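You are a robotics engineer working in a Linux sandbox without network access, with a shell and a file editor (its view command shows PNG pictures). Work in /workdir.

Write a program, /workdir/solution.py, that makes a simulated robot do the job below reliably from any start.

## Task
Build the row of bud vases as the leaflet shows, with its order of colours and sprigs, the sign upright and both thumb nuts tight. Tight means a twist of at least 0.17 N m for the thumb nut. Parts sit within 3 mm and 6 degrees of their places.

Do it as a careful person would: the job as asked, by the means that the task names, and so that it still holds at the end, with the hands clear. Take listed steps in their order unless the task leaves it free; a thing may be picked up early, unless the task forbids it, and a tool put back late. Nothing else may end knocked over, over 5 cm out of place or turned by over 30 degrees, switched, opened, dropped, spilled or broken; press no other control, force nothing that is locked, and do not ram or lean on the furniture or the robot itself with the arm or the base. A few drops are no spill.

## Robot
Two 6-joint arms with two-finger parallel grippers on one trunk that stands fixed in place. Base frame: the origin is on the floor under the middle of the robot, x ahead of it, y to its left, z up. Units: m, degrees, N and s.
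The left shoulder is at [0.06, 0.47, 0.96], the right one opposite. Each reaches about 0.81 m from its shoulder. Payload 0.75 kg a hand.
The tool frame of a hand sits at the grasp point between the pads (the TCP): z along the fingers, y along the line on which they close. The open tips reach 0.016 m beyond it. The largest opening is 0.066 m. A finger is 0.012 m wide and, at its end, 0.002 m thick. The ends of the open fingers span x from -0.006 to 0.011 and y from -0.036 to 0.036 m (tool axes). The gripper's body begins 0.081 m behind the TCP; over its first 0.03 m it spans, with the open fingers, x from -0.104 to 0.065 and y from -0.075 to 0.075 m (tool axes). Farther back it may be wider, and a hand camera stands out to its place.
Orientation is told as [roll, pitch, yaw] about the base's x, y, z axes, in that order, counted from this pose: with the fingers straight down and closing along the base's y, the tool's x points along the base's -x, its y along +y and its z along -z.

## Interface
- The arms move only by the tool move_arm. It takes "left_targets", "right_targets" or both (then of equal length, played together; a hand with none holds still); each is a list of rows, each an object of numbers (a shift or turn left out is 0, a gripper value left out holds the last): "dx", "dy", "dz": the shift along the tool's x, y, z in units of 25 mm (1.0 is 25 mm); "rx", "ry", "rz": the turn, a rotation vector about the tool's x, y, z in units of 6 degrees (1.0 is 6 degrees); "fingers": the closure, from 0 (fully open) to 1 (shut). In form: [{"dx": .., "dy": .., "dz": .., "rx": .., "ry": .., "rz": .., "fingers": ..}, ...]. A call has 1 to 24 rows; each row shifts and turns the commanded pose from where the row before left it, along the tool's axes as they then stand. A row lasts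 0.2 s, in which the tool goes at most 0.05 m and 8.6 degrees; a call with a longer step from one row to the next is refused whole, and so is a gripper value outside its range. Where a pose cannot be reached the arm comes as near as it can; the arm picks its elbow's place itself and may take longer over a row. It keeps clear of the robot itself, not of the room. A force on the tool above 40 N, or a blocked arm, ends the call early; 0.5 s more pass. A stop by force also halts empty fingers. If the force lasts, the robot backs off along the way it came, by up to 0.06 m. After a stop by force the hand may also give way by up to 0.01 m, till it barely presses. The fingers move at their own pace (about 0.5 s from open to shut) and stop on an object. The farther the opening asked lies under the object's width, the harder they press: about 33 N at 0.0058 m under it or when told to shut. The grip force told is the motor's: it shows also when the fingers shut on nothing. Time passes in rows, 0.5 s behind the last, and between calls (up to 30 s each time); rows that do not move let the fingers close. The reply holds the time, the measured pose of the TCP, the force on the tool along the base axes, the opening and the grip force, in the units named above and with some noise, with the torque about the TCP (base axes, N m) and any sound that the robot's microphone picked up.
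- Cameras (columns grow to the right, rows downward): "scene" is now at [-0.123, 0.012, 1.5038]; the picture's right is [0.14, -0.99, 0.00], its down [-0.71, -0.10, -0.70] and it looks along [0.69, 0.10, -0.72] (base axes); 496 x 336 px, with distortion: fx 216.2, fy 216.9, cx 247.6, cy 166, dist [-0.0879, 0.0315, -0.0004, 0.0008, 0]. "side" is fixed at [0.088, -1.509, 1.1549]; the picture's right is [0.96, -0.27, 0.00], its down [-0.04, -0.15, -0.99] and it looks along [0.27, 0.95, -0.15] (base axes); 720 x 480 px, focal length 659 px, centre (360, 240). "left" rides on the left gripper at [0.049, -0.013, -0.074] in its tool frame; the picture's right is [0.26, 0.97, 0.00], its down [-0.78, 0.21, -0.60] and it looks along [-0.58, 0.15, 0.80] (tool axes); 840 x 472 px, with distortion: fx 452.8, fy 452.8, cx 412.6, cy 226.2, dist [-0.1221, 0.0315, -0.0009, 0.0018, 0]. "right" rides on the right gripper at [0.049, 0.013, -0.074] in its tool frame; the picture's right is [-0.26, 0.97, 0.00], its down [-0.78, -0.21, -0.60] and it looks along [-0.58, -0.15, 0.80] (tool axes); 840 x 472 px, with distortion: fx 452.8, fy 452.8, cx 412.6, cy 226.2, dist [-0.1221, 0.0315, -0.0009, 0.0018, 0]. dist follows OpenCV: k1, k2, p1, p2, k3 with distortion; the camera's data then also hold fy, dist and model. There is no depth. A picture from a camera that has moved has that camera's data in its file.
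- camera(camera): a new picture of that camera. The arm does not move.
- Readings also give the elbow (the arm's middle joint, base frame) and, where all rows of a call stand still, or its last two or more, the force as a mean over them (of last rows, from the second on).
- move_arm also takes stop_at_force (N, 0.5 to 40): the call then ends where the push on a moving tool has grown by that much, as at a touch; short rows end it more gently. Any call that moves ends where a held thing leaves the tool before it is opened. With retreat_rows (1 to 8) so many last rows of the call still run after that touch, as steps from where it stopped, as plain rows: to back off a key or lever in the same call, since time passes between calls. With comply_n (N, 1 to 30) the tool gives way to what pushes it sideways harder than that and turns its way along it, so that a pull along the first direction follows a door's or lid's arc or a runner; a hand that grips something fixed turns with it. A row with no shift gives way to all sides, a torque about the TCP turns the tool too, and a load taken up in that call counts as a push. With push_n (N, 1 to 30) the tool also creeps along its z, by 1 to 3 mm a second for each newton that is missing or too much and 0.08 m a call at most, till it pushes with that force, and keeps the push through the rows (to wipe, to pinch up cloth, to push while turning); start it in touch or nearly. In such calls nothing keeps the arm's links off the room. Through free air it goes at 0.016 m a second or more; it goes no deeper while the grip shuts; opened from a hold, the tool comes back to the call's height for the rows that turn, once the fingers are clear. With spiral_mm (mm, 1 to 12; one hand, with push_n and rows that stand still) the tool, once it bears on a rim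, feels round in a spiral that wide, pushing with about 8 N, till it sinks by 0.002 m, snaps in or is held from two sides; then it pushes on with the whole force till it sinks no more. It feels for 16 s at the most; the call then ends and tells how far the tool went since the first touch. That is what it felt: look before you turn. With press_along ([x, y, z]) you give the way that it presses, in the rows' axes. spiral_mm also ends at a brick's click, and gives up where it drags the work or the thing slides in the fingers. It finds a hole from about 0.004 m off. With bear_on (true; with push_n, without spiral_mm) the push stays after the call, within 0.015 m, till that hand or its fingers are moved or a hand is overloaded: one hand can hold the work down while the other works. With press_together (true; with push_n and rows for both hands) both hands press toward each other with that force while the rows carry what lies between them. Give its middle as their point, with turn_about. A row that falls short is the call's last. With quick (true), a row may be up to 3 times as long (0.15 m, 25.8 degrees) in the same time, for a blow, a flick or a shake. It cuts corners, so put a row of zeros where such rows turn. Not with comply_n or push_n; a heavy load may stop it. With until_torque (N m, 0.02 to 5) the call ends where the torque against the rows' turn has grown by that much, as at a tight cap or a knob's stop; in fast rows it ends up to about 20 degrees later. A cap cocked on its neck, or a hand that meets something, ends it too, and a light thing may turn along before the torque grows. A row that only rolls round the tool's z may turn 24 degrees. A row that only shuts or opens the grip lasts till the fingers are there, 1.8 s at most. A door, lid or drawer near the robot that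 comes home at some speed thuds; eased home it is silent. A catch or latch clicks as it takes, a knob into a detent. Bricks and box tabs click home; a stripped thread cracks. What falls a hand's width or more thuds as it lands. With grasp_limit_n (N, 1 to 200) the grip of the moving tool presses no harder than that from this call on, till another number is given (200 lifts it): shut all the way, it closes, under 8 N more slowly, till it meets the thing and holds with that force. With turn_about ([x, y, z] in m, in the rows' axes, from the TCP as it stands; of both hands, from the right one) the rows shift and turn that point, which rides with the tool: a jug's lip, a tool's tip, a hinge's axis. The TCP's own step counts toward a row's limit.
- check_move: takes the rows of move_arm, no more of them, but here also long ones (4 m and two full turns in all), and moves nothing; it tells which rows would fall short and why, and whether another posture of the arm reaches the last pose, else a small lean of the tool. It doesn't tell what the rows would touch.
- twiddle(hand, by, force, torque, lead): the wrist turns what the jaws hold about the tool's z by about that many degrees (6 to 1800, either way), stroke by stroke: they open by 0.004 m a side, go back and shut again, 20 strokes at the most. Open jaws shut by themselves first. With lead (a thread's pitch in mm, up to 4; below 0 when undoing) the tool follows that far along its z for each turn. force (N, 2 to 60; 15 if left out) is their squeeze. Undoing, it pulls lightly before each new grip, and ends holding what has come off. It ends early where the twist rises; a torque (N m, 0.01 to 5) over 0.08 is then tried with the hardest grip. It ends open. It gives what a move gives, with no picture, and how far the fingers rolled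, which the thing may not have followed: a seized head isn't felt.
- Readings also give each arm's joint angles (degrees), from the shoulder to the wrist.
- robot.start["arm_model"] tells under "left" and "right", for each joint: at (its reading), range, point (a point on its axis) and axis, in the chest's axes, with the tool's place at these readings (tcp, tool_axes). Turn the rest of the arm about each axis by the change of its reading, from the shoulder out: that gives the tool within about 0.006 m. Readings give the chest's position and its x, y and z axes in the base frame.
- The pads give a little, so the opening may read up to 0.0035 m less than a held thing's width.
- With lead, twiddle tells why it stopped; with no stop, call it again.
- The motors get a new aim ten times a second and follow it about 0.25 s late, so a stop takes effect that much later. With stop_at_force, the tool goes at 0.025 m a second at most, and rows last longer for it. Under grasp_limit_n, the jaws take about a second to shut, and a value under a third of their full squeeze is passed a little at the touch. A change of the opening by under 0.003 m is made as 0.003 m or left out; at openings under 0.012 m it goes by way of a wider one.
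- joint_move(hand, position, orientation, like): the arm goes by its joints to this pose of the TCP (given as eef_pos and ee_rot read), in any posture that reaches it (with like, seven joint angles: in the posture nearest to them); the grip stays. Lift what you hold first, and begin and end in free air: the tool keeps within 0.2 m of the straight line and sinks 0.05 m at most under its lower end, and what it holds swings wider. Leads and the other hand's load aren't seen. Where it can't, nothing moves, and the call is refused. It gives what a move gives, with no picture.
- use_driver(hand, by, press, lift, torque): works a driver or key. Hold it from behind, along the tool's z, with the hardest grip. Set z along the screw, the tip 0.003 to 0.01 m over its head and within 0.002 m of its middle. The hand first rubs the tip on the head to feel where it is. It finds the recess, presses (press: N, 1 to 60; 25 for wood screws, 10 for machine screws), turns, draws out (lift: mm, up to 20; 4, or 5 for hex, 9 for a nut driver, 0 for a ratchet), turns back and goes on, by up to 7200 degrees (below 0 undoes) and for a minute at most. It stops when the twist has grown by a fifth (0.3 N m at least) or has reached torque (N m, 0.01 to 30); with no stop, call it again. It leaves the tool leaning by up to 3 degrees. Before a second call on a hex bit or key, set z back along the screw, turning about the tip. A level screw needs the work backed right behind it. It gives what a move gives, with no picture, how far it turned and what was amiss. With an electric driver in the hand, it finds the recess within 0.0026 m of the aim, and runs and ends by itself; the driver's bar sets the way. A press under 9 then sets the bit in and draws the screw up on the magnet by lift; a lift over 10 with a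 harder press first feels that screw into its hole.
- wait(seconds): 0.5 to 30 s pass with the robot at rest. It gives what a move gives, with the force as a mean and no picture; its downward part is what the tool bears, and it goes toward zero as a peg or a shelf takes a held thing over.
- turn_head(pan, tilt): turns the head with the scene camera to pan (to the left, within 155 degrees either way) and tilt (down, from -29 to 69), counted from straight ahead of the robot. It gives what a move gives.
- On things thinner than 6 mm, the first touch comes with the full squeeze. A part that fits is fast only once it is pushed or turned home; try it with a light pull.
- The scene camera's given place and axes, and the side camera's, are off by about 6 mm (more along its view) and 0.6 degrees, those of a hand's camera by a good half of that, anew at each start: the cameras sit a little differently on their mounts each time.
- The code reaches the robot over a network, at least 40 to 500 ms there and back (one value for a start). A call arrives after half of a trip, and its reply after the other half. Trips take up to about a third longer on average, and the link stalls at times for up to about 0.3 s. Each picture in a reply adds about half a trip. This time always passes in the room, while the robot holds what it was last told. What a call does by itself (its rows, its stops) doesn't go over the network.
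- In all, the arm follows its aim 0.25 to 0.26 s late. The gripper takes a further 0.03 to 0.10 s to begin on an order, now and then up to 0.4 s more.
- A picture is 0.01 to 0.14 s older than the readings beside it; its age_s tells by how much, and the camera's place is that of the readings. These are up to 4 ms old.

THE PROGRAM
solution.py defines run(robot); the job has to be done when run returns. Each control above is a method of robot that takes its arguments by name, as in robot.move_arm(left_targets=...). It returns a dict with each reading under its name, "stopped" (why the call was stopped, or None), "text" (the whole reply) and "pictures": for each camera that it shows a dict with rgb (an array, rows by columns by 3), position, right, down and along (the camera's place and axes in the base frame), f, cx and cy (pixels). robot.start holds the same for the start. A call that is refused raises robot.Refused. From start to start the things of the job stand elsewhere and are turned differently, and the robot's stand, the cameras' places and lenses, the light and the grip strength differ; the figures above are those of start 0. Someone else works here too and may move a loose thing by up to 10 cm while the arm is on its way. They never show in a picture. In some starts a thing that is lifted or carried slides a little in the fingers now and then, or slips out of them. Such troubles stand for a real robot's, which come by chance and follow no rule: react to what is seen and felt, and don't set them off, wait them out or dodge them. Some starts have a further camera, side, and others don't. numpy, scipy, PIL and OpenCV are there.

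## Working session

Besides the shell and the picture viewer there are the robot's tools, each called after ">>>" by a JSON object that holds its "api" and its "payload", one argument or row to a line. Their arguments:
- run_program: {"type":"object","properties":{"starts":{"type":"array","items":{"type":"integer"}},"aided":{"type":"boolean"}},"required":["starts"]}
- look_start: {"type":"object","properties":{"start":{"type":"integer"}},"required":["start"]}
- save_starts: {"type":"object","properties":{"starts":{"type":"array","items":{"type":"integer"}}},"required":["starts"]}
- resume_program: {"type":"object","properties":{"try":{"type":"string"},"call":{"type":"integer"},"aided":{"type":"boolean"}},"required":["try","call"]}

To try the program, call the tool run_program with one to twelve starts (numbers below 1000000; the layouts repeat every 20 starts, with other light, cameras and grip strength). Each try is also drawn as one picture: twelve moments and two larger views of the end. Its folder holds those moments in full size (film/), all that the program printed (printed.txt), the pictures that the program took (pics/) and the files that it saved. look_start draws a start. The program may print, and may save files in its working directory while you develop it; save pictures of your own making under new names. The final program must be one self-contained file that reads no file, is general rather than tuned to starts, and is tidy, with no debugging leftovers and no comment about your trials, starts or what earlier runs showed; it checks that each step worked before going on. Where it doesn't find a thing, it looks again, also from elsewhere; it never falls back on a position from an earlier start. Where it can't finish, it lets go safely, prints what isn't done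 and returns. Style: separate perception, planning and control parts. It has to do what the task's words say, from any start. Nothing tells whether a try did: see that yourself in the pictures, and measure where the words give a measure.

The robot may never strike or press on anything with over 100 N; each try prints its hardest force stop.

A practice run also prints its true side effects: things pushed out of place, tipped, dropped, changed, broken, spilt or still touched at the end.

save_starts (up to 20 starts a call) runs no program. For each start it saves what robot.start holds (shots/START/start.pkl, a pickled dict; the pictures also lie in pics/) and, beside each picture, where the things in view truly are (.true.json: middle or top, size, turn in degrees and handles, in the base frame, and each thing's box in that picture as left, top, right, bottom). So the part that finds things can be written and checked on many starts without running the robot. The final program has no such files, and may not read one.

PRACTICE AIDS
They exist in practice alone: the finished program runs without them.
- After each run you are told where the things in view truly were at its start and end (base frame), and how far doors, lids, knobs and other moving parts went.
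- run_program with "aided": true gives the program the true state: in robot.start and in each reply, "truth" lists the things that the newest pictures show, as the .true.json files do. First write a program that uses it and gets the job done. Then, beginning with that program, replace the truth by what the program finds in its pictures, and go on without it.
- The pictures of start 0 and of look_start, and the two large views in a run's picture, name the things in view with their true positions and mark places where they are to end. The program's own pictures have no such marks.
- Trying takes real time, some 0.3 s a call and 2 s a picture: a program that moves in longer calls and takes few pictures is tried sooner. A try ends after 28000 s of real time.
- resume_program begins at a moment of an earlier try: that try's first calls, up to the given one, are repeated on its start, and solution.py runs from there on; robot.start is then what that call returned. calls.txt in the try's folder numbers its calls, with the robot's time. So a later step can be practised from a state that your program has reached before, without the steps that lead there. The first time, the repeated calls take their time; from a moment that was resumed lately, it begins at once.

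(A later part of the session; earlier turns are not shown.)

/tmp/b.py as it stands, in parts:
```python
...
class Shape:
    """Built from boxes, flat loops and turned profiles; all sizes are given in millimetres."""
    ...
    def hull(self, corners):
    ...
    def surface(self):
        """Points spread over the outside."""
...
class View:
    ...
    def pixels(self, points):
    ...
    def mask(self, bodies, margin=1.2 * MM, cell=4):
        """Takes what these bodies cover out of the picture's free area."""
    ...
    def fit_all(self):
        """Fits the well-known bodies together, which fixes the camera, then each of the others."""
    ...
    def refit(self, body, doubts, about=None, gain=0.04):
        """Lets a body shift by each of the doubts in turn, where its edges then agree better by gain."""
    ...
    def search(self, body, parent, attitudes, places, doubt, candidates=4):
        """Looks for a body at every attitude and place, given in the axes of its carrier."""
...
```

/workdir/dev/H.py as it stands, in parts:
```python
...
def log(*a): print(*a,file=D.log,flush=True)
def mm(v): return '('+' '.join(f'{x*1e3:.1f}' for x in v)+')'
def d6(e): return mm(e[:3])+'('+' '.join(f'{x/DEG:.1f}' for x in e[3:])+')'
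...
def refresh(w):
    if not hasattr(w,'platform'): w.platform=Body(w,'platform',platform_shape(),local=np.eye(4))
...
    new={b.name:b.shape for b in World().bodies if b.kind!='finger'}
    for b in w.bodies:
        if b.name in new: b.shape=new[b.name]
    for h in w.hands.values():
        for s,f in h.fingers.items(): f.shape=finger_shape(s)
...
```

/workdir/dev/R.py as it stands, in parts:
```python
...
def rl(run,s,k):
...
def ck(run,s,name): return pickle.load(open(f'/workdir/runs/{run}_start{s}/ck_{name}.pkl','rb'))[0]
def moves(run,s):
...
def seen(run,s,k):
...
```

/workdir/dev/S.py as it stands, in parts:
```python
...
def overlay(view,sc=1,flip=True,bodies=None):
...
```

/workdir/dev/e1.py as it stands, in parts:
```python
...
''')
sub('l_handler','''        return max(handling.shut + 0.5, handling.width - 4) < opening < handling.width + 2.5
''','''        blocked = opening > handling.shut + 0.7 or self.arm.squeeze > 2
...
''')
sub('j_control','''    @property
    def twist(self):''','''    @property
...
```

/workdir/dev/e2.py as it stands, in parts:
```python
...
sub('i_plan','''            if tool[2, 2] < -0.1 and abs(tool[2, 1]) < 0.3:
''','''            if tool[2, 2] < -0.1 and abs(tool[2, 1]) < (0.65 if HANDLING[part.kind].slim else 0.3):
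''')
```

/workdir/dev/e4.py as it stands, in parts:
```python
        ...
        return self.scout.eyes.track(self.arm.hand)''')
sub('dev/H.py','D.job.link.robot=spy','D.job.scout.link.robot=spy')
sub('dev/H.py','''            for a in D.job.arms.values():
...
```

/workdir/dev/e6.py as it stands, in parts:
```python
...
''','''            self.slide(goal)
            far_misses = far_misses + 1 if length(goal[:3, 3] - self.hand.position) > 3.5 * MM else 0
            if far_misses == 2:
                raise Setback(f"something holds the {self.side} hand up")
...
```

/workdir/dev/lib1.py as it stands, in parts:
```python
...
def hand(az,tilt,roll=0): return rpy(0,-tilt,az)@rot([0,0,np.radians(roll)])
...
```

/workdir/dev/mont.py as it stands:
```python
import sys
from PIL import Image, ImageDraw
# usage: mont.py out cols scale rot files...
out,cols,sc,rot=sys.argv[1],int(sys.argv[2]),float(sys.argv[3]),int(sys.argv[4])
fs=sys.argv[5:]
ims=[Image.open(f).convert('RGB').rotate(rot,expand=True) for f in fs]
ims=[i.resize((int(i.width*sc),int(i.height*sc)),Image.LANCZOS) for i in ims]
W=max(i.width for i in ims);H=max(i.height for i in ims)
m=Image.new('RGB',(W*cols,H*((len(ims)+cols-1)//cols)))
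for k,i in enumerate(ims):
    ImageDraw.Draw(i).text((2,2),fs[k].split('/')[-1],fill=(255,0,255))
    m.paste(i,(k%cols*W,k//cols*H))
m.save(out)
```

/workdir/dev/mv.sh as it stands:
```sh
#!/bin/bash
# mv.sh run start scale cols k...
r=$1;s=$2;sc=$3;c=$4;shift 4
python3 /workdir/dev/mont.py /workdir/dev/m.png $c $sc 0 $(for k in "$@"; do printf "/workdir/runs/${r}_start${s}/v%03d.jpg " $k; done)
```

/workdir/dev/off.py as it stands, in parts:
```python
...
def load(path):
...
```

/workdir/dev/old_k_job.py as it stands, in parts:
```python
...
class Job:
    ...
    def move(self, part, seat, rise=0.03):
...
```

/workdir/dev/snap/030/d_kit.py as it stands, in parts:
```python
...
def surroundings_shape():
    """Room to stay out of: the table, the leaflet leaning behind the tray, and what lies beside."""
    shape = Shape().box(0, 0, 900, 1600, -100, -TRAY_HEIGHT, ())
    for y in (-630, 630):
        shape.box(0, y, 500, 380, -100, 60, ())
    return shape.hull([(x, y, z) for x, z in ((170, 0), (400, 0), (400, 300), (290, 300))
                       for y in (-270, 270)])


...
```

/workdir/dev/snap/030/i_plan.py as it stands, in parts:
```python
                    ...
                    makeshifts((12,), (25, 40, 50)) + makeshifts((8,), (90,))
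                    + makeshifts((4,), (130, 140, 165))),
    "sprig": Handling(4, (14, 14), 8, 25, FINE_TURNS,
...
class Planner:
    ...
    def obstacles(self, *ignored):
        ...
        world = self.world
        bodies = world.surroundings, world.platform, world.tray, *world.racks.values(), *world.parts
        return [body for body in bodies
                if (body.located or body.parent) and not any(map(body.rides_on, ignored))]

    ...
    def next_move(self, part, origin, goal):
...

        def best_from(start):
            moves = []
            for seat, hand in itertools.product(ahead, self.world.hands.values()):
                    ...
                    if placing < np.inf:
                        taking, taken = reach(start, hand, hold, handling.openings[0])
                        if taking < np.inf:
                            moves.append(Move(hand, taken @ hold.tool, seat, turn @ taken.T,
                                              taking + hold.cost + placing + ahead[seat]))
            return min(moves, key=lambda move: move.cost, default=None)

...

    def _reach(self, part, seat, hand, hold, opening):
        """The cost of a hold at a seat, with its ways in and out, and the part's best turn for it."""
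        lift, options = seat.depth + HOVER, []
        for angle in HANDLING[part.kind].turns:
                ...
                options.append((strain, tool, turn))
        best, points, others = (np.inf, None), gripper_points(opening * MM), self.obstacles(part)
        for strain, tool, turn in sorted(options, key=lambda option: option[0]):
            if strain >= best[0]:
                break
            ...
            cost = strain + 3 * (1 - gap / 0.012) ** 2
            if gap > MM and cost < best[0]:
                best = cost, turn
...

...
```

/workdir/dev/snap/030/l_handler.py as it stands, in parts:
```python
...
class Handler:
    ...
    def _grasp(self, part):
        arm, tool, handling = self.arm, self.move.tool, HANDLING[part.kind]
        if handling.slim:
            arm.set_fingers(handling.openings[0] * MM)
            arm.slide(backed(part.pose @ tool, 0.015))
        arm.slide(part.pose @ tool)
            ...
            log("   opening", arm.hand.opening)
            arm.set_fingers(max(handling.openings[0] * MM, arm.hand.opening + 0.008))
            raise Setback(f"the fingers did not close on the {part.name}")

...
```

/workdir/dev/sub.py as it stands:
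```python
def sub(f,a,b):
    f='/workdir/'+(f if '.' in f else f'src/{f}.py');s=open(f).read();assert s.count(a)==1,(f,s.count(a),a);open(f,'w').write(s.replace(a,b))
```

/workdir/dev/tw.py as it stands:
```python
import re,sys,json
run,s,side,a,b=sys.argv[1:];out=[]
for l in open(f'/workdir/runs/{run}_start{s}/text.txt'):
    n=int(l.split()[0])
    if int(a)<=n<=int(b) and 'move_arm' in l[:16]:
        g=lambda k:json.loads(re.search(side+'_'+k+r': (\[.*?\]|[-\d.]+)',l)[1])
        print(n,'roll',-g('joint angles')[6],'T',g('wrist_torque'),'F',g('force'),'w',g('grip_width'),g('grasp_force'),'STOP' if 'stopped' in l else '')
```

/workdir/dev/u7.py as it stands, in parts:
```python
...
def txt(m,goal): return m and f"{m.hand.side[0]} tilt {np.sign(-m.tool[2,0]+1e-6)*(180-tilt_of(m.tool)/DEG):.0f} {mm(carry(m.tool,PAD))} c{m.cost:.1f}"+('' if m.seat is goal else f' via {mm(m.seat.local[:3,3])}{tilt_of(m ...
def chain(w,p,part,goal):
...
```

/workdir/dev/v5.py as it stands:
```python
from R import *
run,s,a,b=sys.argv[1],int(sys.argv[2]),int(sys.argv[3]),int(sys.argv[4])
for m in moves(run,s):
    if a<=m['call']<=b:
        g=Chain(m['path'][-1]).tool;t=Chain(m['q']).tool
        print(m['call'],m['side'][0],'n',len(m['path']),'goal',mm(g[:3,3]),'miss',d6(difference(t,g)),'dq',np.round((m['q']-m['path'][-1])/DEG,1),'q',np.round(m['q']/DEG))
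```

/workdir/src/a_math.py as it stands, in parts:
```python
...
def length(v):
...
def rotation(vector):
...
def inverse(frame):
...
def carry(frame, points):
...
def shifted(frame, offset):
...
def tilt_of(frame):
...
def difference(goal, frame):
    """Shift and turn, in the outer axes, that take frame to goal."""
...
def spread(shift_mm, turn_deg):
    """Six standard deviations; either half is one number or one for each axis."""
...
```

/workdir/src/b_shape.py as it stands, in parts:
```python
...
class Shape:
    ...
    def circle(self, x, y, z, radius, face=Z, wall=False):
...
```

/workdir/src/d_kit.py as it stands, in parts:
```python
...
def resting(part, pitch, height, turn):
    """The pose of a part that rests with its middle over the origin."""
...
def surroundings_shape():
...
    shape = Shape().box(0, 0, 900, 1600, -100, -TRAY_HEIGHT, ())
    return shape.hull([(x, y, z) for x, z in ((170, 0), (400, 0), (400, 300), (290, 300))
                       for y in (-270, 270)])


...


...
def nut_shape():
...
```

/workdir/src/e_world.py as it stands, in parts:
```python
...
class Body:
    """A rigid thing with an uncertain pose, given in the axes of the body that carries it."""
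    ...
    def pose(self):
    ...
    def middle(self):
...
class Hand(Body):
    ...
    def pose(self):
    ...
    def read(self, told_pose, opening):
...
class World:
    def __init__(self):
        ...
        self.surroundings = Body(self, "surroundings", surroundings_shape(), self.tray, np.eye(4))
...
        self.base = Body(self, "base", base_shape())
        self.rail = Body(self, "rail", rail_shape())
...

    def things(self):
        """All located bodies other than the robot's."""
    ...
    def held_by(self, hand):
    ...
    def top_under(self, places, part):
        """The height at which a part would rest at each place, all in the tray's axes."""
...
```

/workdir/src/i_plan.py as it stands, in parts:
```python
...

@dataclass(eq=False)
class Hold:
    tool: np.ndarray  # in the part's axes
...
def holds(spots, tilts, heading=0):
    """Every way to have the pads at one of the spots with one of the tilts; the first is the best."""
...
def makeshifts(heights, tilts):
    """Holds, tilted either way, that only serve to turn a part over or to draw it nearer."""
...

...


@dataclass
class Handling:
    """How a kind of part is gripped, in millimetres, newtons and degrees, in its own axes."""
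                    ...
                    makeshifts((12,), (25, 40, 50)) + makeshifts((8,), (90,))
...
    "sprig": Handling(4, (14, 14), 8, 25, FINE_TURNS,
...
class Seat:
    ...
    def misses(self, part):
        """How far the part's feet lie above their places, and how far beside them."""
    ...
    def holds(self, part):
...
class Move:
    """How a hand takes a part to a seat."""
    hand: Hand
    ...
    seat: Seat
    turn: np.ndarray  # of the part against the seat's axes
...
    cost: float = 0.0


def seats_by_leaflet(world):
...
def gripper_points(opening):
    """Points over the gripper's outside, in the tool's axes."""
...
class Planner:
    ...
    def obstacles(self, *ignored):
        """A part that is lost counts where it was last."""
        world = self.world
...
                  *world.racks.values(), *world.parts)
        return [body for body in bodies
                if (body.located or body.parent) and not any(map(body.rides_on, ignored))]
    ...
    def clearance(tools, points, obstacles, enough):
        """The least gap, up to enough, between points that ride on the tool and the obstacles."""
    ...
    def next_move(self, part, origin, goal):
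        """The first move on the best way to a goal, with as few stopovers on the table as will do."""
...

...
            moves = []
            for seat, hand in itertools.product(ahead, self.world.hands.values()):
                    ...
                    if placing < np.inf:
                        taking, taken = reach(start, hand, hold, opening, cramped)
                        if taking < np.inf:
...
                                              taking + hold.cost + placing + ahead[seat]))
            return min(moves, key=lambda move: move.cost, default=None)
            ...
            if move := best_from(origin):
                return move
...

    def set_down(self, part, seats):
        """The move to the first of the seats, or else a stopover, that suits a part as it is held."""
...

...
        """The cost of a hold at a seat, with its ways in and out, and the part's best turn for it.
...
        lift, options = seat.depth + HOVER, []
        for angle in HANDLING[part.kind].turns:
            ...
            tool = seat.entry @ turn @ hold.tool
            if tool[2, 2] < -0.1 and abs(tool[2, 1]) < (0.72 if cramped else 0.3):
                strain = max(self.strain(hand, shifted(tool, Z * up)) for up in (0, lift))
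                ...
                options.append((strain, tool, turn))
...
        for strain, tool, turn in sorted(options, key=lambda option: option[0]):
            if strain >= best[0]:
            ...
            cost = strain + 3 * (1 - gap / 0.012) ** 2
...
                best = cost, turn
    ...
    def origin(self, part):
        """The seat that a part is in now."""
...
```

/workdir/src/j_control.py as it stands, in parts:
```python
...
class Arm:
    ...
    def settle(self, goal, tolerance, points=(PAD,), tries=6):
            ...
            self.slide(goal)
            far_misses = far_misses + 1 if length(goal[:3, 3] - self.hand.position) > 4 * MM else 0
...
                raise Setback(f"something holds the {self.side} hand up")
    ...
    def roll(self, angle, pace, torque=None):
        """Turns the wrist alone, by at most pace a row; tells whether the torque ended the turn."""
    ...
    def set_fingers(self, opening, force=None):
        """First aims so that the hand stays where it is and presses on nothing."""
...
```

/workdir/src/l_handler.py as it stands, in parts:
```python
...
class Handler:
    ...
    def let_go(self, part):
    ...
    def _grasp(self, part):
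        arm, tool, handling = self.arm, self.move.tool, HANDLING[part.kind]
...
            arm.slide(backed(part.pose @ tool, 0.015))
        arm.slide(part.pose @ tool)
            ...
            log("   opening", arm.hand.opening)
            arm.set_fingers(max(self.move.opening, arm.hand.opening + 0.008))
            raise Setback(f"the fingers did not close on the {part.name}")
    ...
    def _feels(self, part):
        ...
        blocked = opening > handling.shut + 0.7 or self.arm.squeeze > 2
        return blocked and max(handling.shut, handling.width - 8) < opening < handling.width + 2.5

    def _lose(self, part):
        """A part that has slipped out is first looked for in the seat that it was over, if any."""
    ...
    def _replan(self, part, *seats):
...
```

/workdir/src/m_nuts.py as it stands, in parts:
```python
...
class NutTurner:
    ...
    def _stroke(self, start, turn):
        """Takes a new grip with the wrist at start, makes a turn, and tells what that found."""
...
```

View /workdir/dev/m.png

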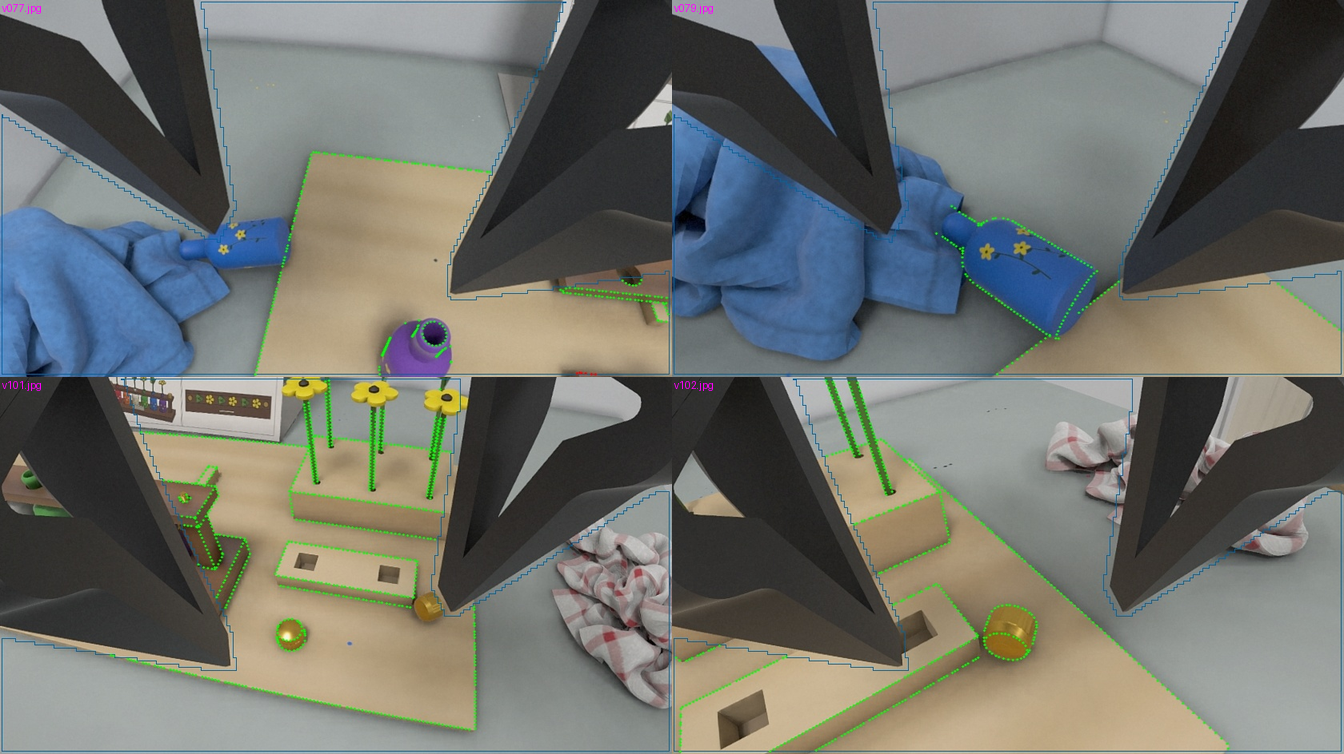

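```bash
cd /workdir/dev && cat > e3.py <<'E'
from sub import sub
sub('j_control','''> 3.5 * MM else 0
            if far_misses == 2:''','''> 4 * MM else 0
            if far_misses == 3:''')
# keep-out beside the tray as a body of its own
sub('d_kit','''    """Room to stay out of: the table, the leaflet leaning behind the tray, and what lies beside."""
    shape = Shape().box(0, 0, 900, 1600, -100, -TRAY_HEIGHT, ())
    for y in (-630, 630):
        shape.box(0, y, 500, 380, -100, 60, ())
    return shape.hull([(x, y, z) for x, z in ((170, 0), (400, 0), (400, 300), (290, 300))
                       for y in (-270, 270)])
''','''    """Room to stay out of: the table, and the leaflet leaning behind the tray."""
    shape = Shape().box(0, 0, 900, 1600, -100, -TRAY_HEIGHT, ())
    return shape.hull([(x, y, z) for x, z in ((170, 0), (400, 0), (400, 300), (290, 300))
                       for y in (-270, 270)])


def clutter_shape():
    """Room beside the tray that other things may take up."""
    return Shape().box(0, 630, 500, 380, -100, 60, ()).box(0, -630, 500, 380, -100, 60, ())
''')
sub('e_world','''        self.base = Body(''','''        self.clutter = Body(self, "clutter", clutter_shape(), self.tray, np.eye(4))
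        self.base = Body(''')
sub('i_plan','''        bodies = world.surroundings, world.platform, world.tray, *world.racks.values(), *world.parts
''','''        bodies = (world.surroundings, world.clutter, world.platform, world.tray,
                  *world.racks.values(), *world.parts)
''')
sub('i_plan','''@dataclass
class Handling:''','''def endwise(height):
    """Holds by both ends, for a short part that has rolled up against something."""
    return [Hold(pose(Z * height * MM, rotation(X * turn * DEG) @ FINGERS_DOWN) @ pose(-PAD), 6)
            for turn in (90, -90)]


@dataclass
class Handling:''')
sub('i_plan','''+ makeshifts((4,), (130, 140, 165))),''','''+ makeshifts((4,), (130, 140, 165)) + endwise(9)),''')
sub('i_plan','''    turn: np.ndarray  # of the part against the seat's axes
    cost: float = 0.0
''','''    turn: np.ndarray  # of the part against the seat's axes
    opening: float = 0.0
    cost: float = 0.0
''')
sub('i_plan','''        def best_from(start):
''','''        def best_from(start, opening=handling.openings[0], cramped=False):
''')
sub('i_plan','''reach(start, hand, hold, handling.openings[0])
                        if taking < np.inf:
                            moves.append(Move(hand, taken @ hold.tool, seat, turn @ taken.T,
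''','''reach(start, hand, hold, opening, cramped)
                        if taking < np.inf:
                            moves.append(Move(hand, taken @ hold.tool, seat, turn @ taken.T, opening * MM,
''')
sub('i_plan','''                return move
        return None

    def set_down''','''                return move
        return (best_from(origin, (handling.openings[0] + handling.width) / 2 + 2, True)
                or best_from(origin, handling.width + 3, True))

    def set_down''')
sub('i_plan','''    def _reach(self, part, seat, hand, hold, opening):
        """The cost of a hold at a seat, with its ways in and out, and the part's best turn for it."""
''','''    def _reach(self, part, seat, hand, hold, opening, cramped=False):
        """The cost of a hold at a seat, with its ways in and out, and the part's best turn for it.
        In a cramped place the fingers may brush past things."""
''')
sub('i_plan','''abs(tool[2, 1]) < (0.65 if HANDLING[part.kind].slim else 0.3):''','''abs(tool[2, 1]) < (0.72 if cramped else 0.3):''')
sub('i_plan','''        best, points, others = (np.inf, None), gripper_points(opening * MM), self.obstacles(part)
''','''        others = self.obstacles(part, *[self.world.clutter] * cramped)
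        best, points = (np.inf, None), gripper_points(opening * MM)
''')
sub('i_plan','''            if gap > MM and cost < best[0]:''','''            if gap > (-MM if cramped else MM) and cost < best[0]:''')
sub('l_handler','''        if handling.slim:
            arm.set_fingers(handling.openings[0] * MM)
''','''        if self.move.opening < 0.033:
            arm.set_fingers(self.move.opening)
''')
sub('l_handler','''max(handling.openings[0] * MM, arm.hand.opening + 0.008))''','''max(self.move.opening, arm.hand.opening + 0.008))''')
sub('l_handler','''handling.width - 4) <''','''handling.width - 8) <''')
sub('dev/H.py','''    new={b.name''','''    if not hasattr(w,'clutter'): w.clutter=Body(w,'clutter',clutter_shape(),w.tray,np.eye(4))
    new={b.name''')
E
python3 e3.py
cat > v6.py <<'E'
from u7 import *
kind,seed,N=sys.argv[1],int(sys.argv[2]),int(sys.argv[3]);rng=np.random.default_rng(seed)
if kind=='real':
    for s,c,f in ((126,'x274',lambda w:w.vases[4]),(131,'x366',lambda w:w.nuts[0])):
        w=ck('030',s,c).world;refresh(w);part=f(w);part.located=True;p=Planner(w);print(chain(w,p,part,seats_by_leaflet(w)[part]))
    sys.exit()
n=ok=0
while n<N:
    k=rng.integers(6 if kind=='vase' else 2)
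    w=ck('030',124,f"s{dict(vase=19,post=21,nut=11)[kind]-k}").world;refresh(w);p=Planner(w);seats=seats_by_leaflet(w)
    part=getattr(w,kind+'s')[k];a=carry(inverse(w.tray.pose),part.position)[:2];b=carry(inverse(w.tray.pose),seats[part].pose[:3,3])[:2]
    if k==0 and kind!='vase': b=np.array([-.2,-.02])
    mid=a+(b-a)*rng.uniform(0,1)**2+rng.normal(0,.045,2);turn=rng.uniform(0,360)
    pitch,h,_=RESTS[kind][rng.integers(3) if kind=='nut' else 1]
    z=w.top_under(np.r_[mid,0][None],part)[0];way=rotation(Z*turn*DEG)@Y;loc=None
    for d in np.arange(0,rng.uniform(.001,.08) if pitch==90 and kind!='post' else .001,.001):
        l=shifted(resting(part,pitch,h,turn),np.r_[mid,z]+way*d);w.put(part,w.tray,l,spread(.1,.1))
        if p.clearance([shifted(part.pose,Z*.001)],part.shape.surface(),p.obstacles(part,w.clutter),.01)<0: break
        loc=l
    if loc is None or z>.02: continue
    w.put(part,w.tray,loc,spread(.1,.1));n+=1;t=time.time();m=p.next_move(part,p.origin(part),seats[part]);ok+=m is not None
    print(part.name,k,mm(part.middle),pitch,round(turn),txt(m,seats[part]),m and round(m.opening*1e3),round(time.time()-t),flush=True)
print(ok,n)
E
python3 v6.py real 0 0; (timeout 400 python3 v6.py vase 1 30 > o1.txt &  timeout 400 python3 v6.py nut 2 24 > o2.txt; wait); cat o1.txt o2.txt | cut -c1-120
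```

```text
l tilt 55 (0.0 0.0 82.0) c2.6 [8.3s]
r tilt 90 (0.0 0.0 9.0) c24.6 via (-202.4 -256.9 6.0)90 [8.9s] -> r tilt 50 (0.0 0.0 12.0) c14.1 via (-204.1 -20.0 -6.0)0 [3.1s] -> l tilt 0 (1.9 0.5 9.5) c3.1 [0.2s]
purple vase 5 (483.9 256.4 764.9) 90 163 l tilt 55 (0.0 0.0 82.0) c5.8 34 0
green vase 3 (458.9 323.3 764.6) 90 270 l tilt 90 (0.0 0.0 80.0) c8.7 via (-211.9 257.0 13.9)90 34 6
purple vase 5 (505.3 412.1 764.9) 90 303 l tilt 55 (0.0 0.0 82.0) c3.8 34 0
purple vase 5 (551.3 370.1 764.9) 90 172 l tilt 55 (0.0 0.0 82.0) c6.7 34 0
white vase 2 (582.2 233.7 764.7) 90 218 l tilt -90 (0.0 0.0 80.0) c13.4 via (-211.9 -67.0 13.9)90 28 9
red vase 0 (562.7 253.9 765.0) 90 205 l tilt 65 (0.0 -0.0 82.0) c7.5 28 9
purple vase 5 (440.1 316.7 764.9) 90 69 l tilt -65 (0.0 0.0 80.0) c9.1 via (-211.9 70.0 -6.0)0 34 2
purple vase 5 (473.9 336.1 764.9) 90 35 l tilt 65 (0.0 0.0 82.0) c5.8 34 0
green vase 3 (416.8 254.5 764.6) 90 155 l tilt 65 (0.0 -0.0 82.0) c6.0 34 0
blue vase 4 (526.5 394.4 764.8) 90 122 l tilt -90 (0.0 0.0 80.0) c10.3 via (-211.9 -67.0 13.9)90 34 7
red vase 0 (540.3 251.6 765.0) 90 33 l tilt 90 (0.0 0.0 80.0) c9.1 via (-211.9 257.0 13.9)90 34 7
green vase 3 (461.3 381.2 764.6) 90 180 l tilt -90 (0.0 0.0 80.0) c10.4 via (-211.9 -67.0 13.9)90 34 7
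blue vase 4 (511.5 462.5 758.8) 90 230 l tilt 55 (0.0 0.0 82.0) c5.7 28 9
purple vase 5 (509.6 269.2 764.9) 90 207 l tilt 45 (0.0 0.0 82.0) c4.9 34 0
white vase 2 (589.4 312.5 764.7) 90 109 l tilt 90 (0.0 0.0 80.0) c9.5 via (-211.9 257.0 13.9)90 34 7
white vase 2 (645.1 334.7 764.7) 90 333 l tilt 125 (0.0 0.0 80.0) c12.9 via (-211.9 27.0 13.9)90 34 7
white vase 2 (500.4 247.1 764.7) 90 137 l tilt 65 (0.0 0.0 82.0) c7.1 34 0
purple vase 5 (456.0 324.6 764.9) 90 138 l tilt 65 (0.0 0.0 82.0) c12.1 28 9
orange vase 1 (455.1 252.6 764.6) 90 168 l tilt 55 (0.0 0.0 82.0) c4.3 34 0
white vase 2 (535.6 315.7 764.7) 90 99 None None 8
white vase 2 (606.1 281.2 764.7) 90 200 l tilt -65 (0.0 0.0 80.0) c8.9 via (-211.9 210.0 -6.0)0 34 2
red vase 0 (594.6 296.2 765.0) 90 57 None None 8
white vase 2 (609.8 298.4 764.7) 90 1 l tilt 125 (0.0 0.0 80.0) c10.5 via (-211.9 27.0 13.9)90 34 7
blue vase 4 (622.5 412.4 764.8) 90 320 l tilt 90 (0.0 0.0 80.0) c9.8 via (-211.9 257.0 13.9)90 34 8
white vase 2 (603.5 291.5 764.7) 90 321 l tilt 125 (0.0 0.0 80.0) c10.9 via (-211.9 27.0 13.9)90 34 8
purple vase 5 (510.5 333.1 764.9) 90 281 l tilt 65 (0.0 0.0 82.0) c4.2 34 0
green vase 3 (525.7 489.2 758.6) 90 318 l tilt 90 (0.0 0.0 80.0) c8.7 via (-211.9 257.0 13.9)90 28 10
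blue vase 4 (621.9 399.4 764.8) 90 269 l tilt 55 (0.0 0.0 82.0) c3.6 34 0
green vase 3 (430.1 390.2 764.6) 90 115 l tilt -90 (0.0 0.0 80.0) c9.8 via (-211.9 -67.0 13.9)90 34 8
green vase 3 (503.2 292.8 764.6) 90 340 l tilt 90 (0.0 0.0 80.0) c8.5 via (-211.9 257.0 13.9)90 34 8
28 30
nut 1 (453.2 -305.0 756.5) 90 237 r tilt 90 (0.0 0.0 9.0) c27.5 via (-211.1 -246.0 6.0)90 32 18
nut 1 (411.9 -310.0 756.5) 90 125 r tilt 50 (0.0 0.0 12.0) c14.3 via (-204.1 -110.0 -6.0)0 36 3
nut 1 (454.1 -315.3 752.5) 0 245 r tilt 0 (0.5 -1.9 9.5) c3.6 36 0
nut 0 (397.8 -159.9 756.8) 90 214 r tilt 50 (-0.0 0.0 12.0) c18.2 via (-204.1 -20.0 -6.0)0 32 19
nut 0 (394.0 -161.3 756.8) 90 36 r tilt 90 (0.0 0.0 8.0) c26.5 via (-204.1 -258.0 6.0)90 32 19
nut 1 (382.6 -291.7 756.5) 90 139 r tilt 50 (0.0 0.0 12.0) c14.3 via (-204.1 -110.0 -6.0)0 36 3
nut 1 (433.8 -261.7 752.5) 180 62 r tilt -130 (0.0 0.0 4.0) c25.6 via (-202.4 -256.9 6.0)90 36 10
nut 0 (304.8 -166.2 746.8) 0 300 r tilt 0 (1.0 -1.7 9.5) c9.1 via (-204.1 -20.0 -6.0)0 36 4
nut 0 (290.4 -147.9 746.8) 0 181 r tilt 0 (1.0 1.7 9.5) c9.1 via (-204.1 -20.0 -6.0)0 36 4
nut 0 (340.7 -167.3 750.8) 90 182 r tilt 90 (0.0 0.0 8.0) c23.7 via (-204.1 -258.0 6.0)90 36 9
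nut 1 (456.6 -226.6 752.5) 0 107 r tilt -40 (0.0 -0.0 12.0) c14.0 via (-204.1 -250.0 -6.0)0 36 3
nut 1 (387.4 -352.4 752.5) 0 221 r tilt 0 (1.9 -0.5 9.5) c3.2 36 0
nut 0 (391.0 -16.7 752.8) 0 75 l tilt -25 (-0.0 0.0 12.0) c12.9 via (-204.1 210.0 -6.0)0 36 4
nut 1 (531.0 -273.2 752.5) 180 164 r tilt 140 (0.0 0.0 4.0) c28.7 via (-202.4 -256.9 6.0)90 36 10
nut 0 (237.3 65.9 750.8) 90 19 l tilt -40 (0.0 0.0 12.0) c13.9 via (-204.1 210.0 -6.0)0 36 4
nut 1 (418.0 -355.1 752.5) 180 139 r tilt 140 (0.0 0.0 4.0) c25.4 via (-202.4 -256.9 6.0)90 36 11
nut 1 (485.5 -247.3 768.5) 180 285 r tilt -130 (0.0 0.0 4.0) c25.4 via (-202.4 -256.9 6.0)90 36 11
nut 0 (313.7 -19.3 746.8) 180 201 l tilt -130 (0.0 0.0 4.0) c25.1 via (-209.0 203.1 6.0)90 36 11
nut 0 (437.1 -262.9 756.8) 90 38 r tilt 90 (0.0 0.0 8.0) c22.7 via (-204.1 -258.0 6.0)90 36 11
nut 0 (329.5 -194.5 750.8) 90 168 r tilt -90 (0.0 0.0 8.0) c23.3 via (-209.0 -243.1 6.0)90 36 11
nut 1 (452.9 -210.8 752.5) 180 55 r tilt 140 (0.0 -0.0 4.0) c28.5 via (-202.4 -256.9 6.0)90 36 10
nut 1 (396.4 -278.7 752.5) 180 266 r tilt -130 (0.0 0.0 4.0) c25.4 via (-202.4 -256.9 6.0)90 36 10
nut 0 (349.1 -206.8 756.8) 90 106 r tilt 50 (0.0 0.0 12.0) c14.1 via (-204.1 -20.0 -6.0)0 36 4
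nut 0 (428.9 -301.8 756.8) 90 178 r tilt 90 (0.0 0.0 9.0) c25.2 via (-202.4 -256.9 6.0)90 36 11
24 24
```

```bash
cd /workdir/dev && grep -h "hold .* nut:" ../runs/0{22,24,25,30}_start*/log.txt | python3 -c "
import sys,re,numpy as np
A=np.array([[float(x) for x in ' '.join(re.findall(r'\(([^)]*)\)',l)).split()]+[float(re.search(r'nut:\d+,(\d+)',l)[1])] for l in sys.stdin]);np.set_printoptions(precision=1,suppress=True)
print(len(A));print(np.percentile(A,(0,2,10,50,90,98,100),axis=0))"
cat > v7.py <<'E'
from R import *
w,v,h=seen('030',120,104);n=w.nuts[0];pad=h.pose@pose(PAD);ims=[]
def sh():
    print(d6(difference(inverse(w.tray.pose)@n.pose,np.eye(4))),v.evidence[n]);c=v.pixels(n.middle[None])[0];im=overlay(v,3,False,[n]);x,y=(c*3).astype(int)
    ims.append(np.pad(im,((270,270),(270,270),(0,0)))[y:y+540,x:x+540][::-1,::-1])
sh();v.refit(n,(spread((2,.3,2),(1,3,1)),),pad);sh();v.refit(n,(spread((6,.5,6),(2,10,2)),),pad);sh()
cv2.imwrite('m.png',np.hstack(ims))
E
python3 v7.py
```

```text
312
[[ -2.8  -0.9  -3.8  -1.4 -13.   -0.3   0. ]
 [ -2.6  -0.7  -2.4  -0.9 -12.4  -0.3  51.7]
 [ -1.9  -0.5  -0.9  -0.3  -0.6  -0.2  72.1]
 [  0.2  -0.1   0.2   0.    0.    0.1  79. ]
 [  1.1   0.2   1.8   0.3   0.4   0.4  84. ]
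 [  3.2   0.5   3.4   0.4   0.7   0.5  89. ]
 [  3.8   0.6  14.6   0.8  13.5   0.6  90. ]]
(-202.8 -19.8 -7.2)(-1.0 -0.1 45.1) Evidence(samples=95, edges=0.7579602463147002, colour=0.7478955701106641)
(-202.8 -19.8 -7.2)(-1.0 -0.1 45.1) Evidence(samples=95, edges=0.7579602463147002, colour=0.7478955701106641)
(-202.8 -19.8 -7.2)(-1.0 -0.1 45.1) Evidence(samples=95, edges=0.7579602463147002, colour=0.7478955701106641)
```

View /workdir/dev/m.png

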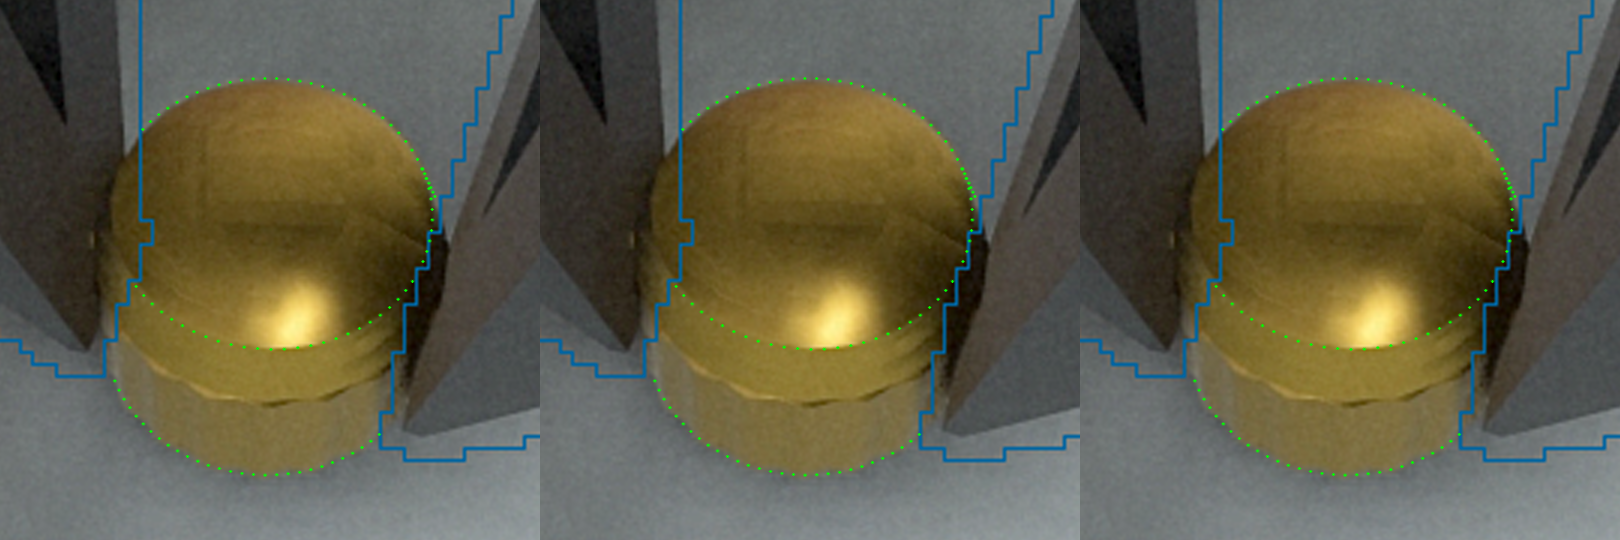

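```bash
cd /workdir/dev; grep -A14 "def circle" ../src/b_shape.py; cat > v8.py <<'E'
from R import *
import re
L=[]
for f in sorted(glob.glob('/workdir/runs/03*_start*/log.txt')+glob.glob('/workdir/runs/02[245]_start*/log.txt')):
    t=open(f).read();run,s=re.search(r'(\d+)_start(\d+)',f).groups()
    M=re.findall(r'  v(\d+) #.*\n   hold \S+ \(.*?\)\(\S+ (\S+) \S+\) nut:(\d\d)',t)
    bad=[m for m in M if abs(float(m[1]))>5]
    if bad or (M and run=='030' and int(s)%2): L.append((run,int(s),int((bad or M)[0][0]),bool(bad)))
for run,s,k,bad in L:
    out=[]
    for z,r in ((0,0),(11,11.9),(11.5,11.9),(12,11.9),(12.5,11.9)):
        w,v,h=rl(run,s,k);refresh(w);n=w.held_by(h)
        if z: n.shape=nut_shape().circle(0,0,z,r,-Z,wall=True)
        v.mask(h.fingers.values());v.fit_all();v.refit(n,(spread((2,.3,2),(1,3,1)),spread((6,.5,6),(2,10,2))),h.pose@pose(PAD))
        e=v.evidence[n];out.append(f'{e.samples},{e.edges*100:.0f} t{tilt_of(n.pose)/DEG:.0f}')
    print(run,s,k,bad,' | '.join(out),flush=True)
E
python3 v8.py
```

```text
    def circle(self, x, y, z, radius, face=Z, wall=False):
        count = max(12, int(2 * np.pi * radius / self.spacing))
        angles = np.arange(count) * 2 * np.pi / count
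        outward = np.c_[np.cos(angles), np.sin(angles), np.zeros(count)]
        self._add(outward * radius + (x, y, z), np.cross(Z, outward), face,
                  outward if wall else face, 2 * np.pi * radius / count)
        return self

    def box(self, x, y, size_x, size_y, bottom, top, edges=("top", "sides", "bottom")):
        middle = np.array([x, y, (bottom + top) / 2])
        half = np.array([size_x, size_y, top - bottom]) / 2
        self.hull(middle + lattice((-1, 1), (-1, 1), (-1, 1)) * half)
        walls = [X, Y, -X, -Y]
        pairs = {"top": [(wall, Z) for wall in walls], "bottom": [(wall, -Z) for wall in walls],
                 "sides": list(zip(walls, walls[1:] + walls[:1]))}
022 4 109 True 93,72 t0 | 119,70 t0 | 118,71 t1 | 118,72 t1 | 118,73 t1
025 11 127 True 98,76 t0 | 122,78 t0 | 122,79 t0 | 123,77 t0 | 120,77 t0
025 4 105 True 92,71 t1 | 117,70 t1 | 116,69 t1 | 117,71 t1 | 119,74 t2
030 120 104 True 95,76 t1 | 120,75 t1 | 121,75 t1 | 121,75 t1 | 119,76 t1
030 121 97 False 89,84 t0 | 114,78 t0 | 114,79 t0 | 116,78 t0 | 116,78 t0
030 123 97 False 96,79 t0 | 121,73 t0 | 120,73 t0 | 118,75 t0 | 120,72 t0
030 124 112 True 99,80 t13 | 124,76 t0 | 120,74 t1 | 121,74 t2 | 122,73 t2
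030 125 117 False 79,80 t0 | 104,78 t0 | 103,77 t0 | 102,77 t0 | 104,76 t0
030 127 97 False 91,78 t0 | 117,74 t0 | 117,72 t0 | 115,73 t0 | 116,69 t0
030 129 97 False 91,74 t0 | 117,71 t0 | 116,73 t0 | 115,74 t0 | 116,73 t0
030 131 97 False 86,83 t0 | 108,80 t0 | 110,80 t0 | 109,78 t0 | 110,79 t2
```

```bash
cd /workdir/dev && cat > e4.py <<'E'
from sub import sub
sub('d_kit','''    shape.circle(0, 0, 0, 11.9, -Z, wall=True).circle(0, 0, 16, 10.4)
''','''    for height in (0, 11.3):
        shape.circle(0, 0, height, 11.9, -Z, wall=True)
    shape.circle(0, 0, 16, 10.4)
''')
sub('i_plan','''    """A place for a part: it enters depth above that, leaning by lean, and is pressed with force."""

    def __init__(self, carrier, local, depth=0.0, force=0, slack=2.2, lean=0):
        self.carrier, self.local, self.force = carrier, local, force
''','''    """A place for a part: it enters depth above that, leaning by lean, and is pressed with force.
    A seat that binds does not give a part up again once that has touched it."""

    def __init__(self, carrier, local, depth=0.0, force=0, slack=2.2, lean=0, binds=False):
        self.carrier, self.local, self.force, self.binds = carrier, local, force, binds
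''')
sub('l_handler','''            if seat.holds(part) and seat.misses(part)[0] < seat.slack:''','''            if seat.binds or (seat.holds(part) and seat.misses(part)[0] < seat.slack):''')
sub('l_handler','''                self._lose(part)
                part = None
''','''                self._lose(part)
            elif part and self.move.seat.binds and max(self.move.seat.misses(part)) < 3.5 * MM:
                self.let_go(part)
            part = self.world.held_by(hand)
''')
sub('l_handler','''        if slip[2] > HANDLING[part.kind].play * MM:
            return self._replan(part, self.origin)
        return length(slip[3:]) > 8 * DEG and self._replan(part, self.move.seat, self.origin)
''','''        swung = length(slip[3:]) > 8 * DEG
        if slip[2] > HANDLING[part.kind].play * MM or (swung and self.move.seat.binds):
            return self._replan(part, self.origin)
        return swung and self._replan(part, self.move.seat, self.origin)
''')
sub('m_nuts','''Z * NUT_TRAVEL * MM), 1.5, 2)
        self.arm = None
''','''Z * NUT_TRAVEL * MM), 1.5, 2, binds=True)
        self.arm, self.drags = None, []
''')
sub('m_nuts','''            if self.arm.roll(min(rest, 112 * DEG), 4.8 * DEG, 0.1) or self.arm.twist > 0.3:
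                return True
        return False
''','''            if self.arm.roll(min(rest, 112 * DEG), 4.8 * DEG, 0.1) or self.arm.twist > 0.3:
                return True
            self.drags.append(self.arm.twist)
        return False
''')
sub('m_nuts','''        log("      twists", twist, reached, round(self.arm.twist, 2), self.arm.hand.opening)
        return reached and self.arm.twist > twist
''','''        # The wrist's friction is what it read while the nut ran free, and grows with the load.
        least = (self.arm.twist - np.median([*self.drags, 0.2]) - 0.03) / 1.25
        log("      twists", twist, reached, round(self.arm.twist, 2), round(least, 2), self.arm.hand.opening)
        return least > twist or (reached and self.arm.twist > twist)
''')
sub('m_nuts','''        if any(self._stroke(-self.SWING, self._run_down) for _ in range(8)):
''','''        if any(self._stroke(-self.SWING, self._run_down) and self._gap() < self.SEATED for _ in range(9)):
''')
sub('m_nuts','''gap > 2.8 * MM:''','''gap > self.SEATED:''')
sub('m_nuts','''    # In N m, all''','''    SEATED = 2.8 * MM  # the most that the camera may see between a seated nut and the rail
    # In N m, all''')
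sub('m_nuts','''        return self.home.misses(self.nut)[0]
''','''        return self._gap()

    def _gap(self):
        return self.home.misses(self.nut)[0]
''')
E
python3 e4.py; cd ..; grep -nE "TRACK|LOST|SETB|REPLAN|exam|stopped|^== s(1[0-9]|2)" runs/030_start127/log.txt | grep -v "torque grew" | cut -c1-130 | head -30
```

```text
14:== s21 call 35 t 106.8
48:== s20 call 79 t 207.3
67:== s19 call 103 t 261.6
84:== s18 call 133 t 325.4
103:== s17 call 161 t 375.7
120:== s16 call 184 t 421.3
137:== s15 call 204 t 468.2
154:== s14 call 230 t 523.2
174:== s13 call 260 t 593.1
178:examined sign (406.5 343.3 747.5)(0.1 -1.2 0.7) [(111, 0.81, 0.62), (115, 0.78, 0.9), (110, 0.82, 0.82)]
199:== s12 call 298 t 696.3
218:== s11 call 327 t 761.6
259:== s10 call 411 t 1008.3
356:SETBACK place the money plant sprig the fingers did not close on the money plant sprig 645
359:TRACK tray (542.2 29.3 747.0)(0.0 0.0 1.7) 0.786469518307207
365:examined money plant sprig (666.5 -282.6 747.1)(-3.6 3.5 1.9) [(80, 0.86, 0.83), (82, 0.88, 0.88), (68, 0.87, 0.85)]
473:== s2 call 816 t 2087.1
```

```bash
cd /workdir && sed -n 346,372p runs/030_start127/log.txt | cut -c1-150; cd dev; python3 v5.py 030 127 628 646 | cut -c1-120
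```

```text
   in (-1.5 1.8)
  v150 #630 r 
   released (1.5 2.4 0.0)(4.0 -1.5 -0.0) sprig:66,80,80
  v151 #632 l 
   second (-0.9 1.1 -0.1)(2.8 1.0 0.1) sprig:31,78,80
== s6 call 632 t 1609.7
money plant sprig right tilt 45 (0.0 0.0 114.0) (650.9 -289.4 747.1) 
  v152 #638 r 
  v153 #642 r 
   opening 0.0023
SETBACK place the money plant sprig the fingers did not close on the money plant sprig 645
== x645 call 645 t 1649.9
  v154 #649 r tray:122,33,82 base:214,37,83 flowe:50,40,25
TRACK tray (542.2 29.3 747.0)(0.0 0.0 1.7) 0.786469518307207
  v155 #654 l 
  v156 #659 r money:70,39,29
  v157 #661 r money:88,21,20
  v158 #664 r money:74,31,38
  v159 #666 r money:81,25,32
examined money plant sprig (666.5 -282.6 747.1)(-3.6 3.5 1.9) [(80, 0.86, 0.83), (82, 0.88, 0.88), (68, 0.87, 0.85)]
money plant sprig right tilt 45 (0.0 0.0 108.0) (666.5 -282.6 747.1) 
  v160 #669 r flowe:26,11,30
  v161 #673 r flowe:54,23,13
  v162 #676 r 
   hold 0.0035 (-0.2 -0.4 0.4)(-0.1 0.3 -0.6) sprig:56,85,86 vase:0,0,50
  v163 #678 r base:43,28,23
   hold 0.0035 (-0.3 -0.6 0.4)(-0.1 0.2 -0.6) sprig:57,83,89 vase:2,0,50
629 r n 6 goal (359.0 597.3 -57.0) miss (1.5 0.0 1.6)(0.2 -0.0 -0.2) dq [-0.1  0.  -0.3  0.1  0.1 -0. ] q [ 67.  49.  67
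631 l n 5 goal (326.9 -229.7 6.6) miss (0.6 0.4 -0.1)(0.1 0.2 -0.1) dq [ 0.1  0.2 -0.3  0.   0.3  0.1] q [-31.  -3. 116.
634 l n 28 goal (261.6 39.7 60.6) miss (-0.7 -0.3 -1.4)(-0.1 0.4 0.0) dq [-0.   0.2  0.1 -0.   0.1 -0. ] q [  9. -17. 11
637 r n 59 goal (583.1 147.7 -53.6) miss (0.5 -1.0 0.7)(0.0 0.0 -0.4) dq [-0.1 -0.1  0.1 -0.  -0.2  0.3] q [  2.  44.  6
640 r n 4 goal (590.8 170.0 -79.3) miss (-0.7 -0.9 -0.5)(0.1 0.4 -0.0) dq [-0.1  0.1 -0.1  0.   0.3  0.2] q [  4.  48.  
641 r n 2 goal (594.2 179.6 -90.3) miss (-0.8 -0.5 -0.1)(0.1 0.3 0.0) dq [-0.1  0.   0.   0.   0.3  0.1] q [  5.  49.  5
643 r n 1 goal (594.1 179.4 -90.4) miss (0.8 -0.2 0.2)(0.1 -0.0 -0.3) dq [-0.   0.  -0.   0.  -0.2  0.2] q [  5.  49.  5
646 r n 6 goal (584.9 141.4 -57.4) miss (0.9 -0.8 0.7)(0.1 -0.1 -0.2) dq [-0.1  0.  -0.1  0.1 -0.1  0. ] q [  1.  44.  6
```

```bash
cd /workdir && python3 dev/tw.py 030 127 right 635 648; dev/mv.sh 030 127 0.8 2 151 152 153 154
```

```text
635 roll -25.8 T [0.12, -0.12, -0.01] F [-10.0, -8.5, -1.8] w 0.0137 0.0 
636 roll 60.0 T [-0.06, -0.01, -0.15] F [-1.8, 1.7, -1.0] w 0.0398 0.1 
637 roll 81.2 T [-0.06, 0.17, 0.0] F [2.6, 0.6, 3.7] w 0.0398 0.1 
639 roll 81.3 T [-0.04, 0.09, 0.08] F [10.3, 0.3, -0.4] w 0.0156 0.0 
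640 roll 81.0 T [-0.09, -0.02, 0.21] F [-16.1, -0.7, 1.6] w 0.0156 0.0 
641 roll 80.7 T [-0.09, 0.01, 0.23] F [-16.2, -1.1, 1.4] w 0.0156 0.0 
643 roll 80.7 T [-0.06, 0.17, 0.03] F [-11.5, -1.9, 2.9] w 0.0156 0.0 
644 roll 81.0 T [-0.03, -0.03, 0.22] F [7.1, 0.2, -4.0] w 0.0023 0.1 
645 roll 81.1 T [-0.01, 0.04, 0.06] F [4.0, 0.4, -1.5] w 0.014 0.1 
646 roll 82.0 T [0.1, 0.03, -0.15] F [17.0, 1.3, -2.3] w 0.0144 0.0 
647 roll 24.0 T [0.08, -0.07, 0.1] F [12.7, 3.3, 2.6] w 0.0659 0.0 
648 roll -5.5 T [0.04, 0.01, 0.1] F [9.6, 4.2, 2.9] w 0.0659 0.1 
```

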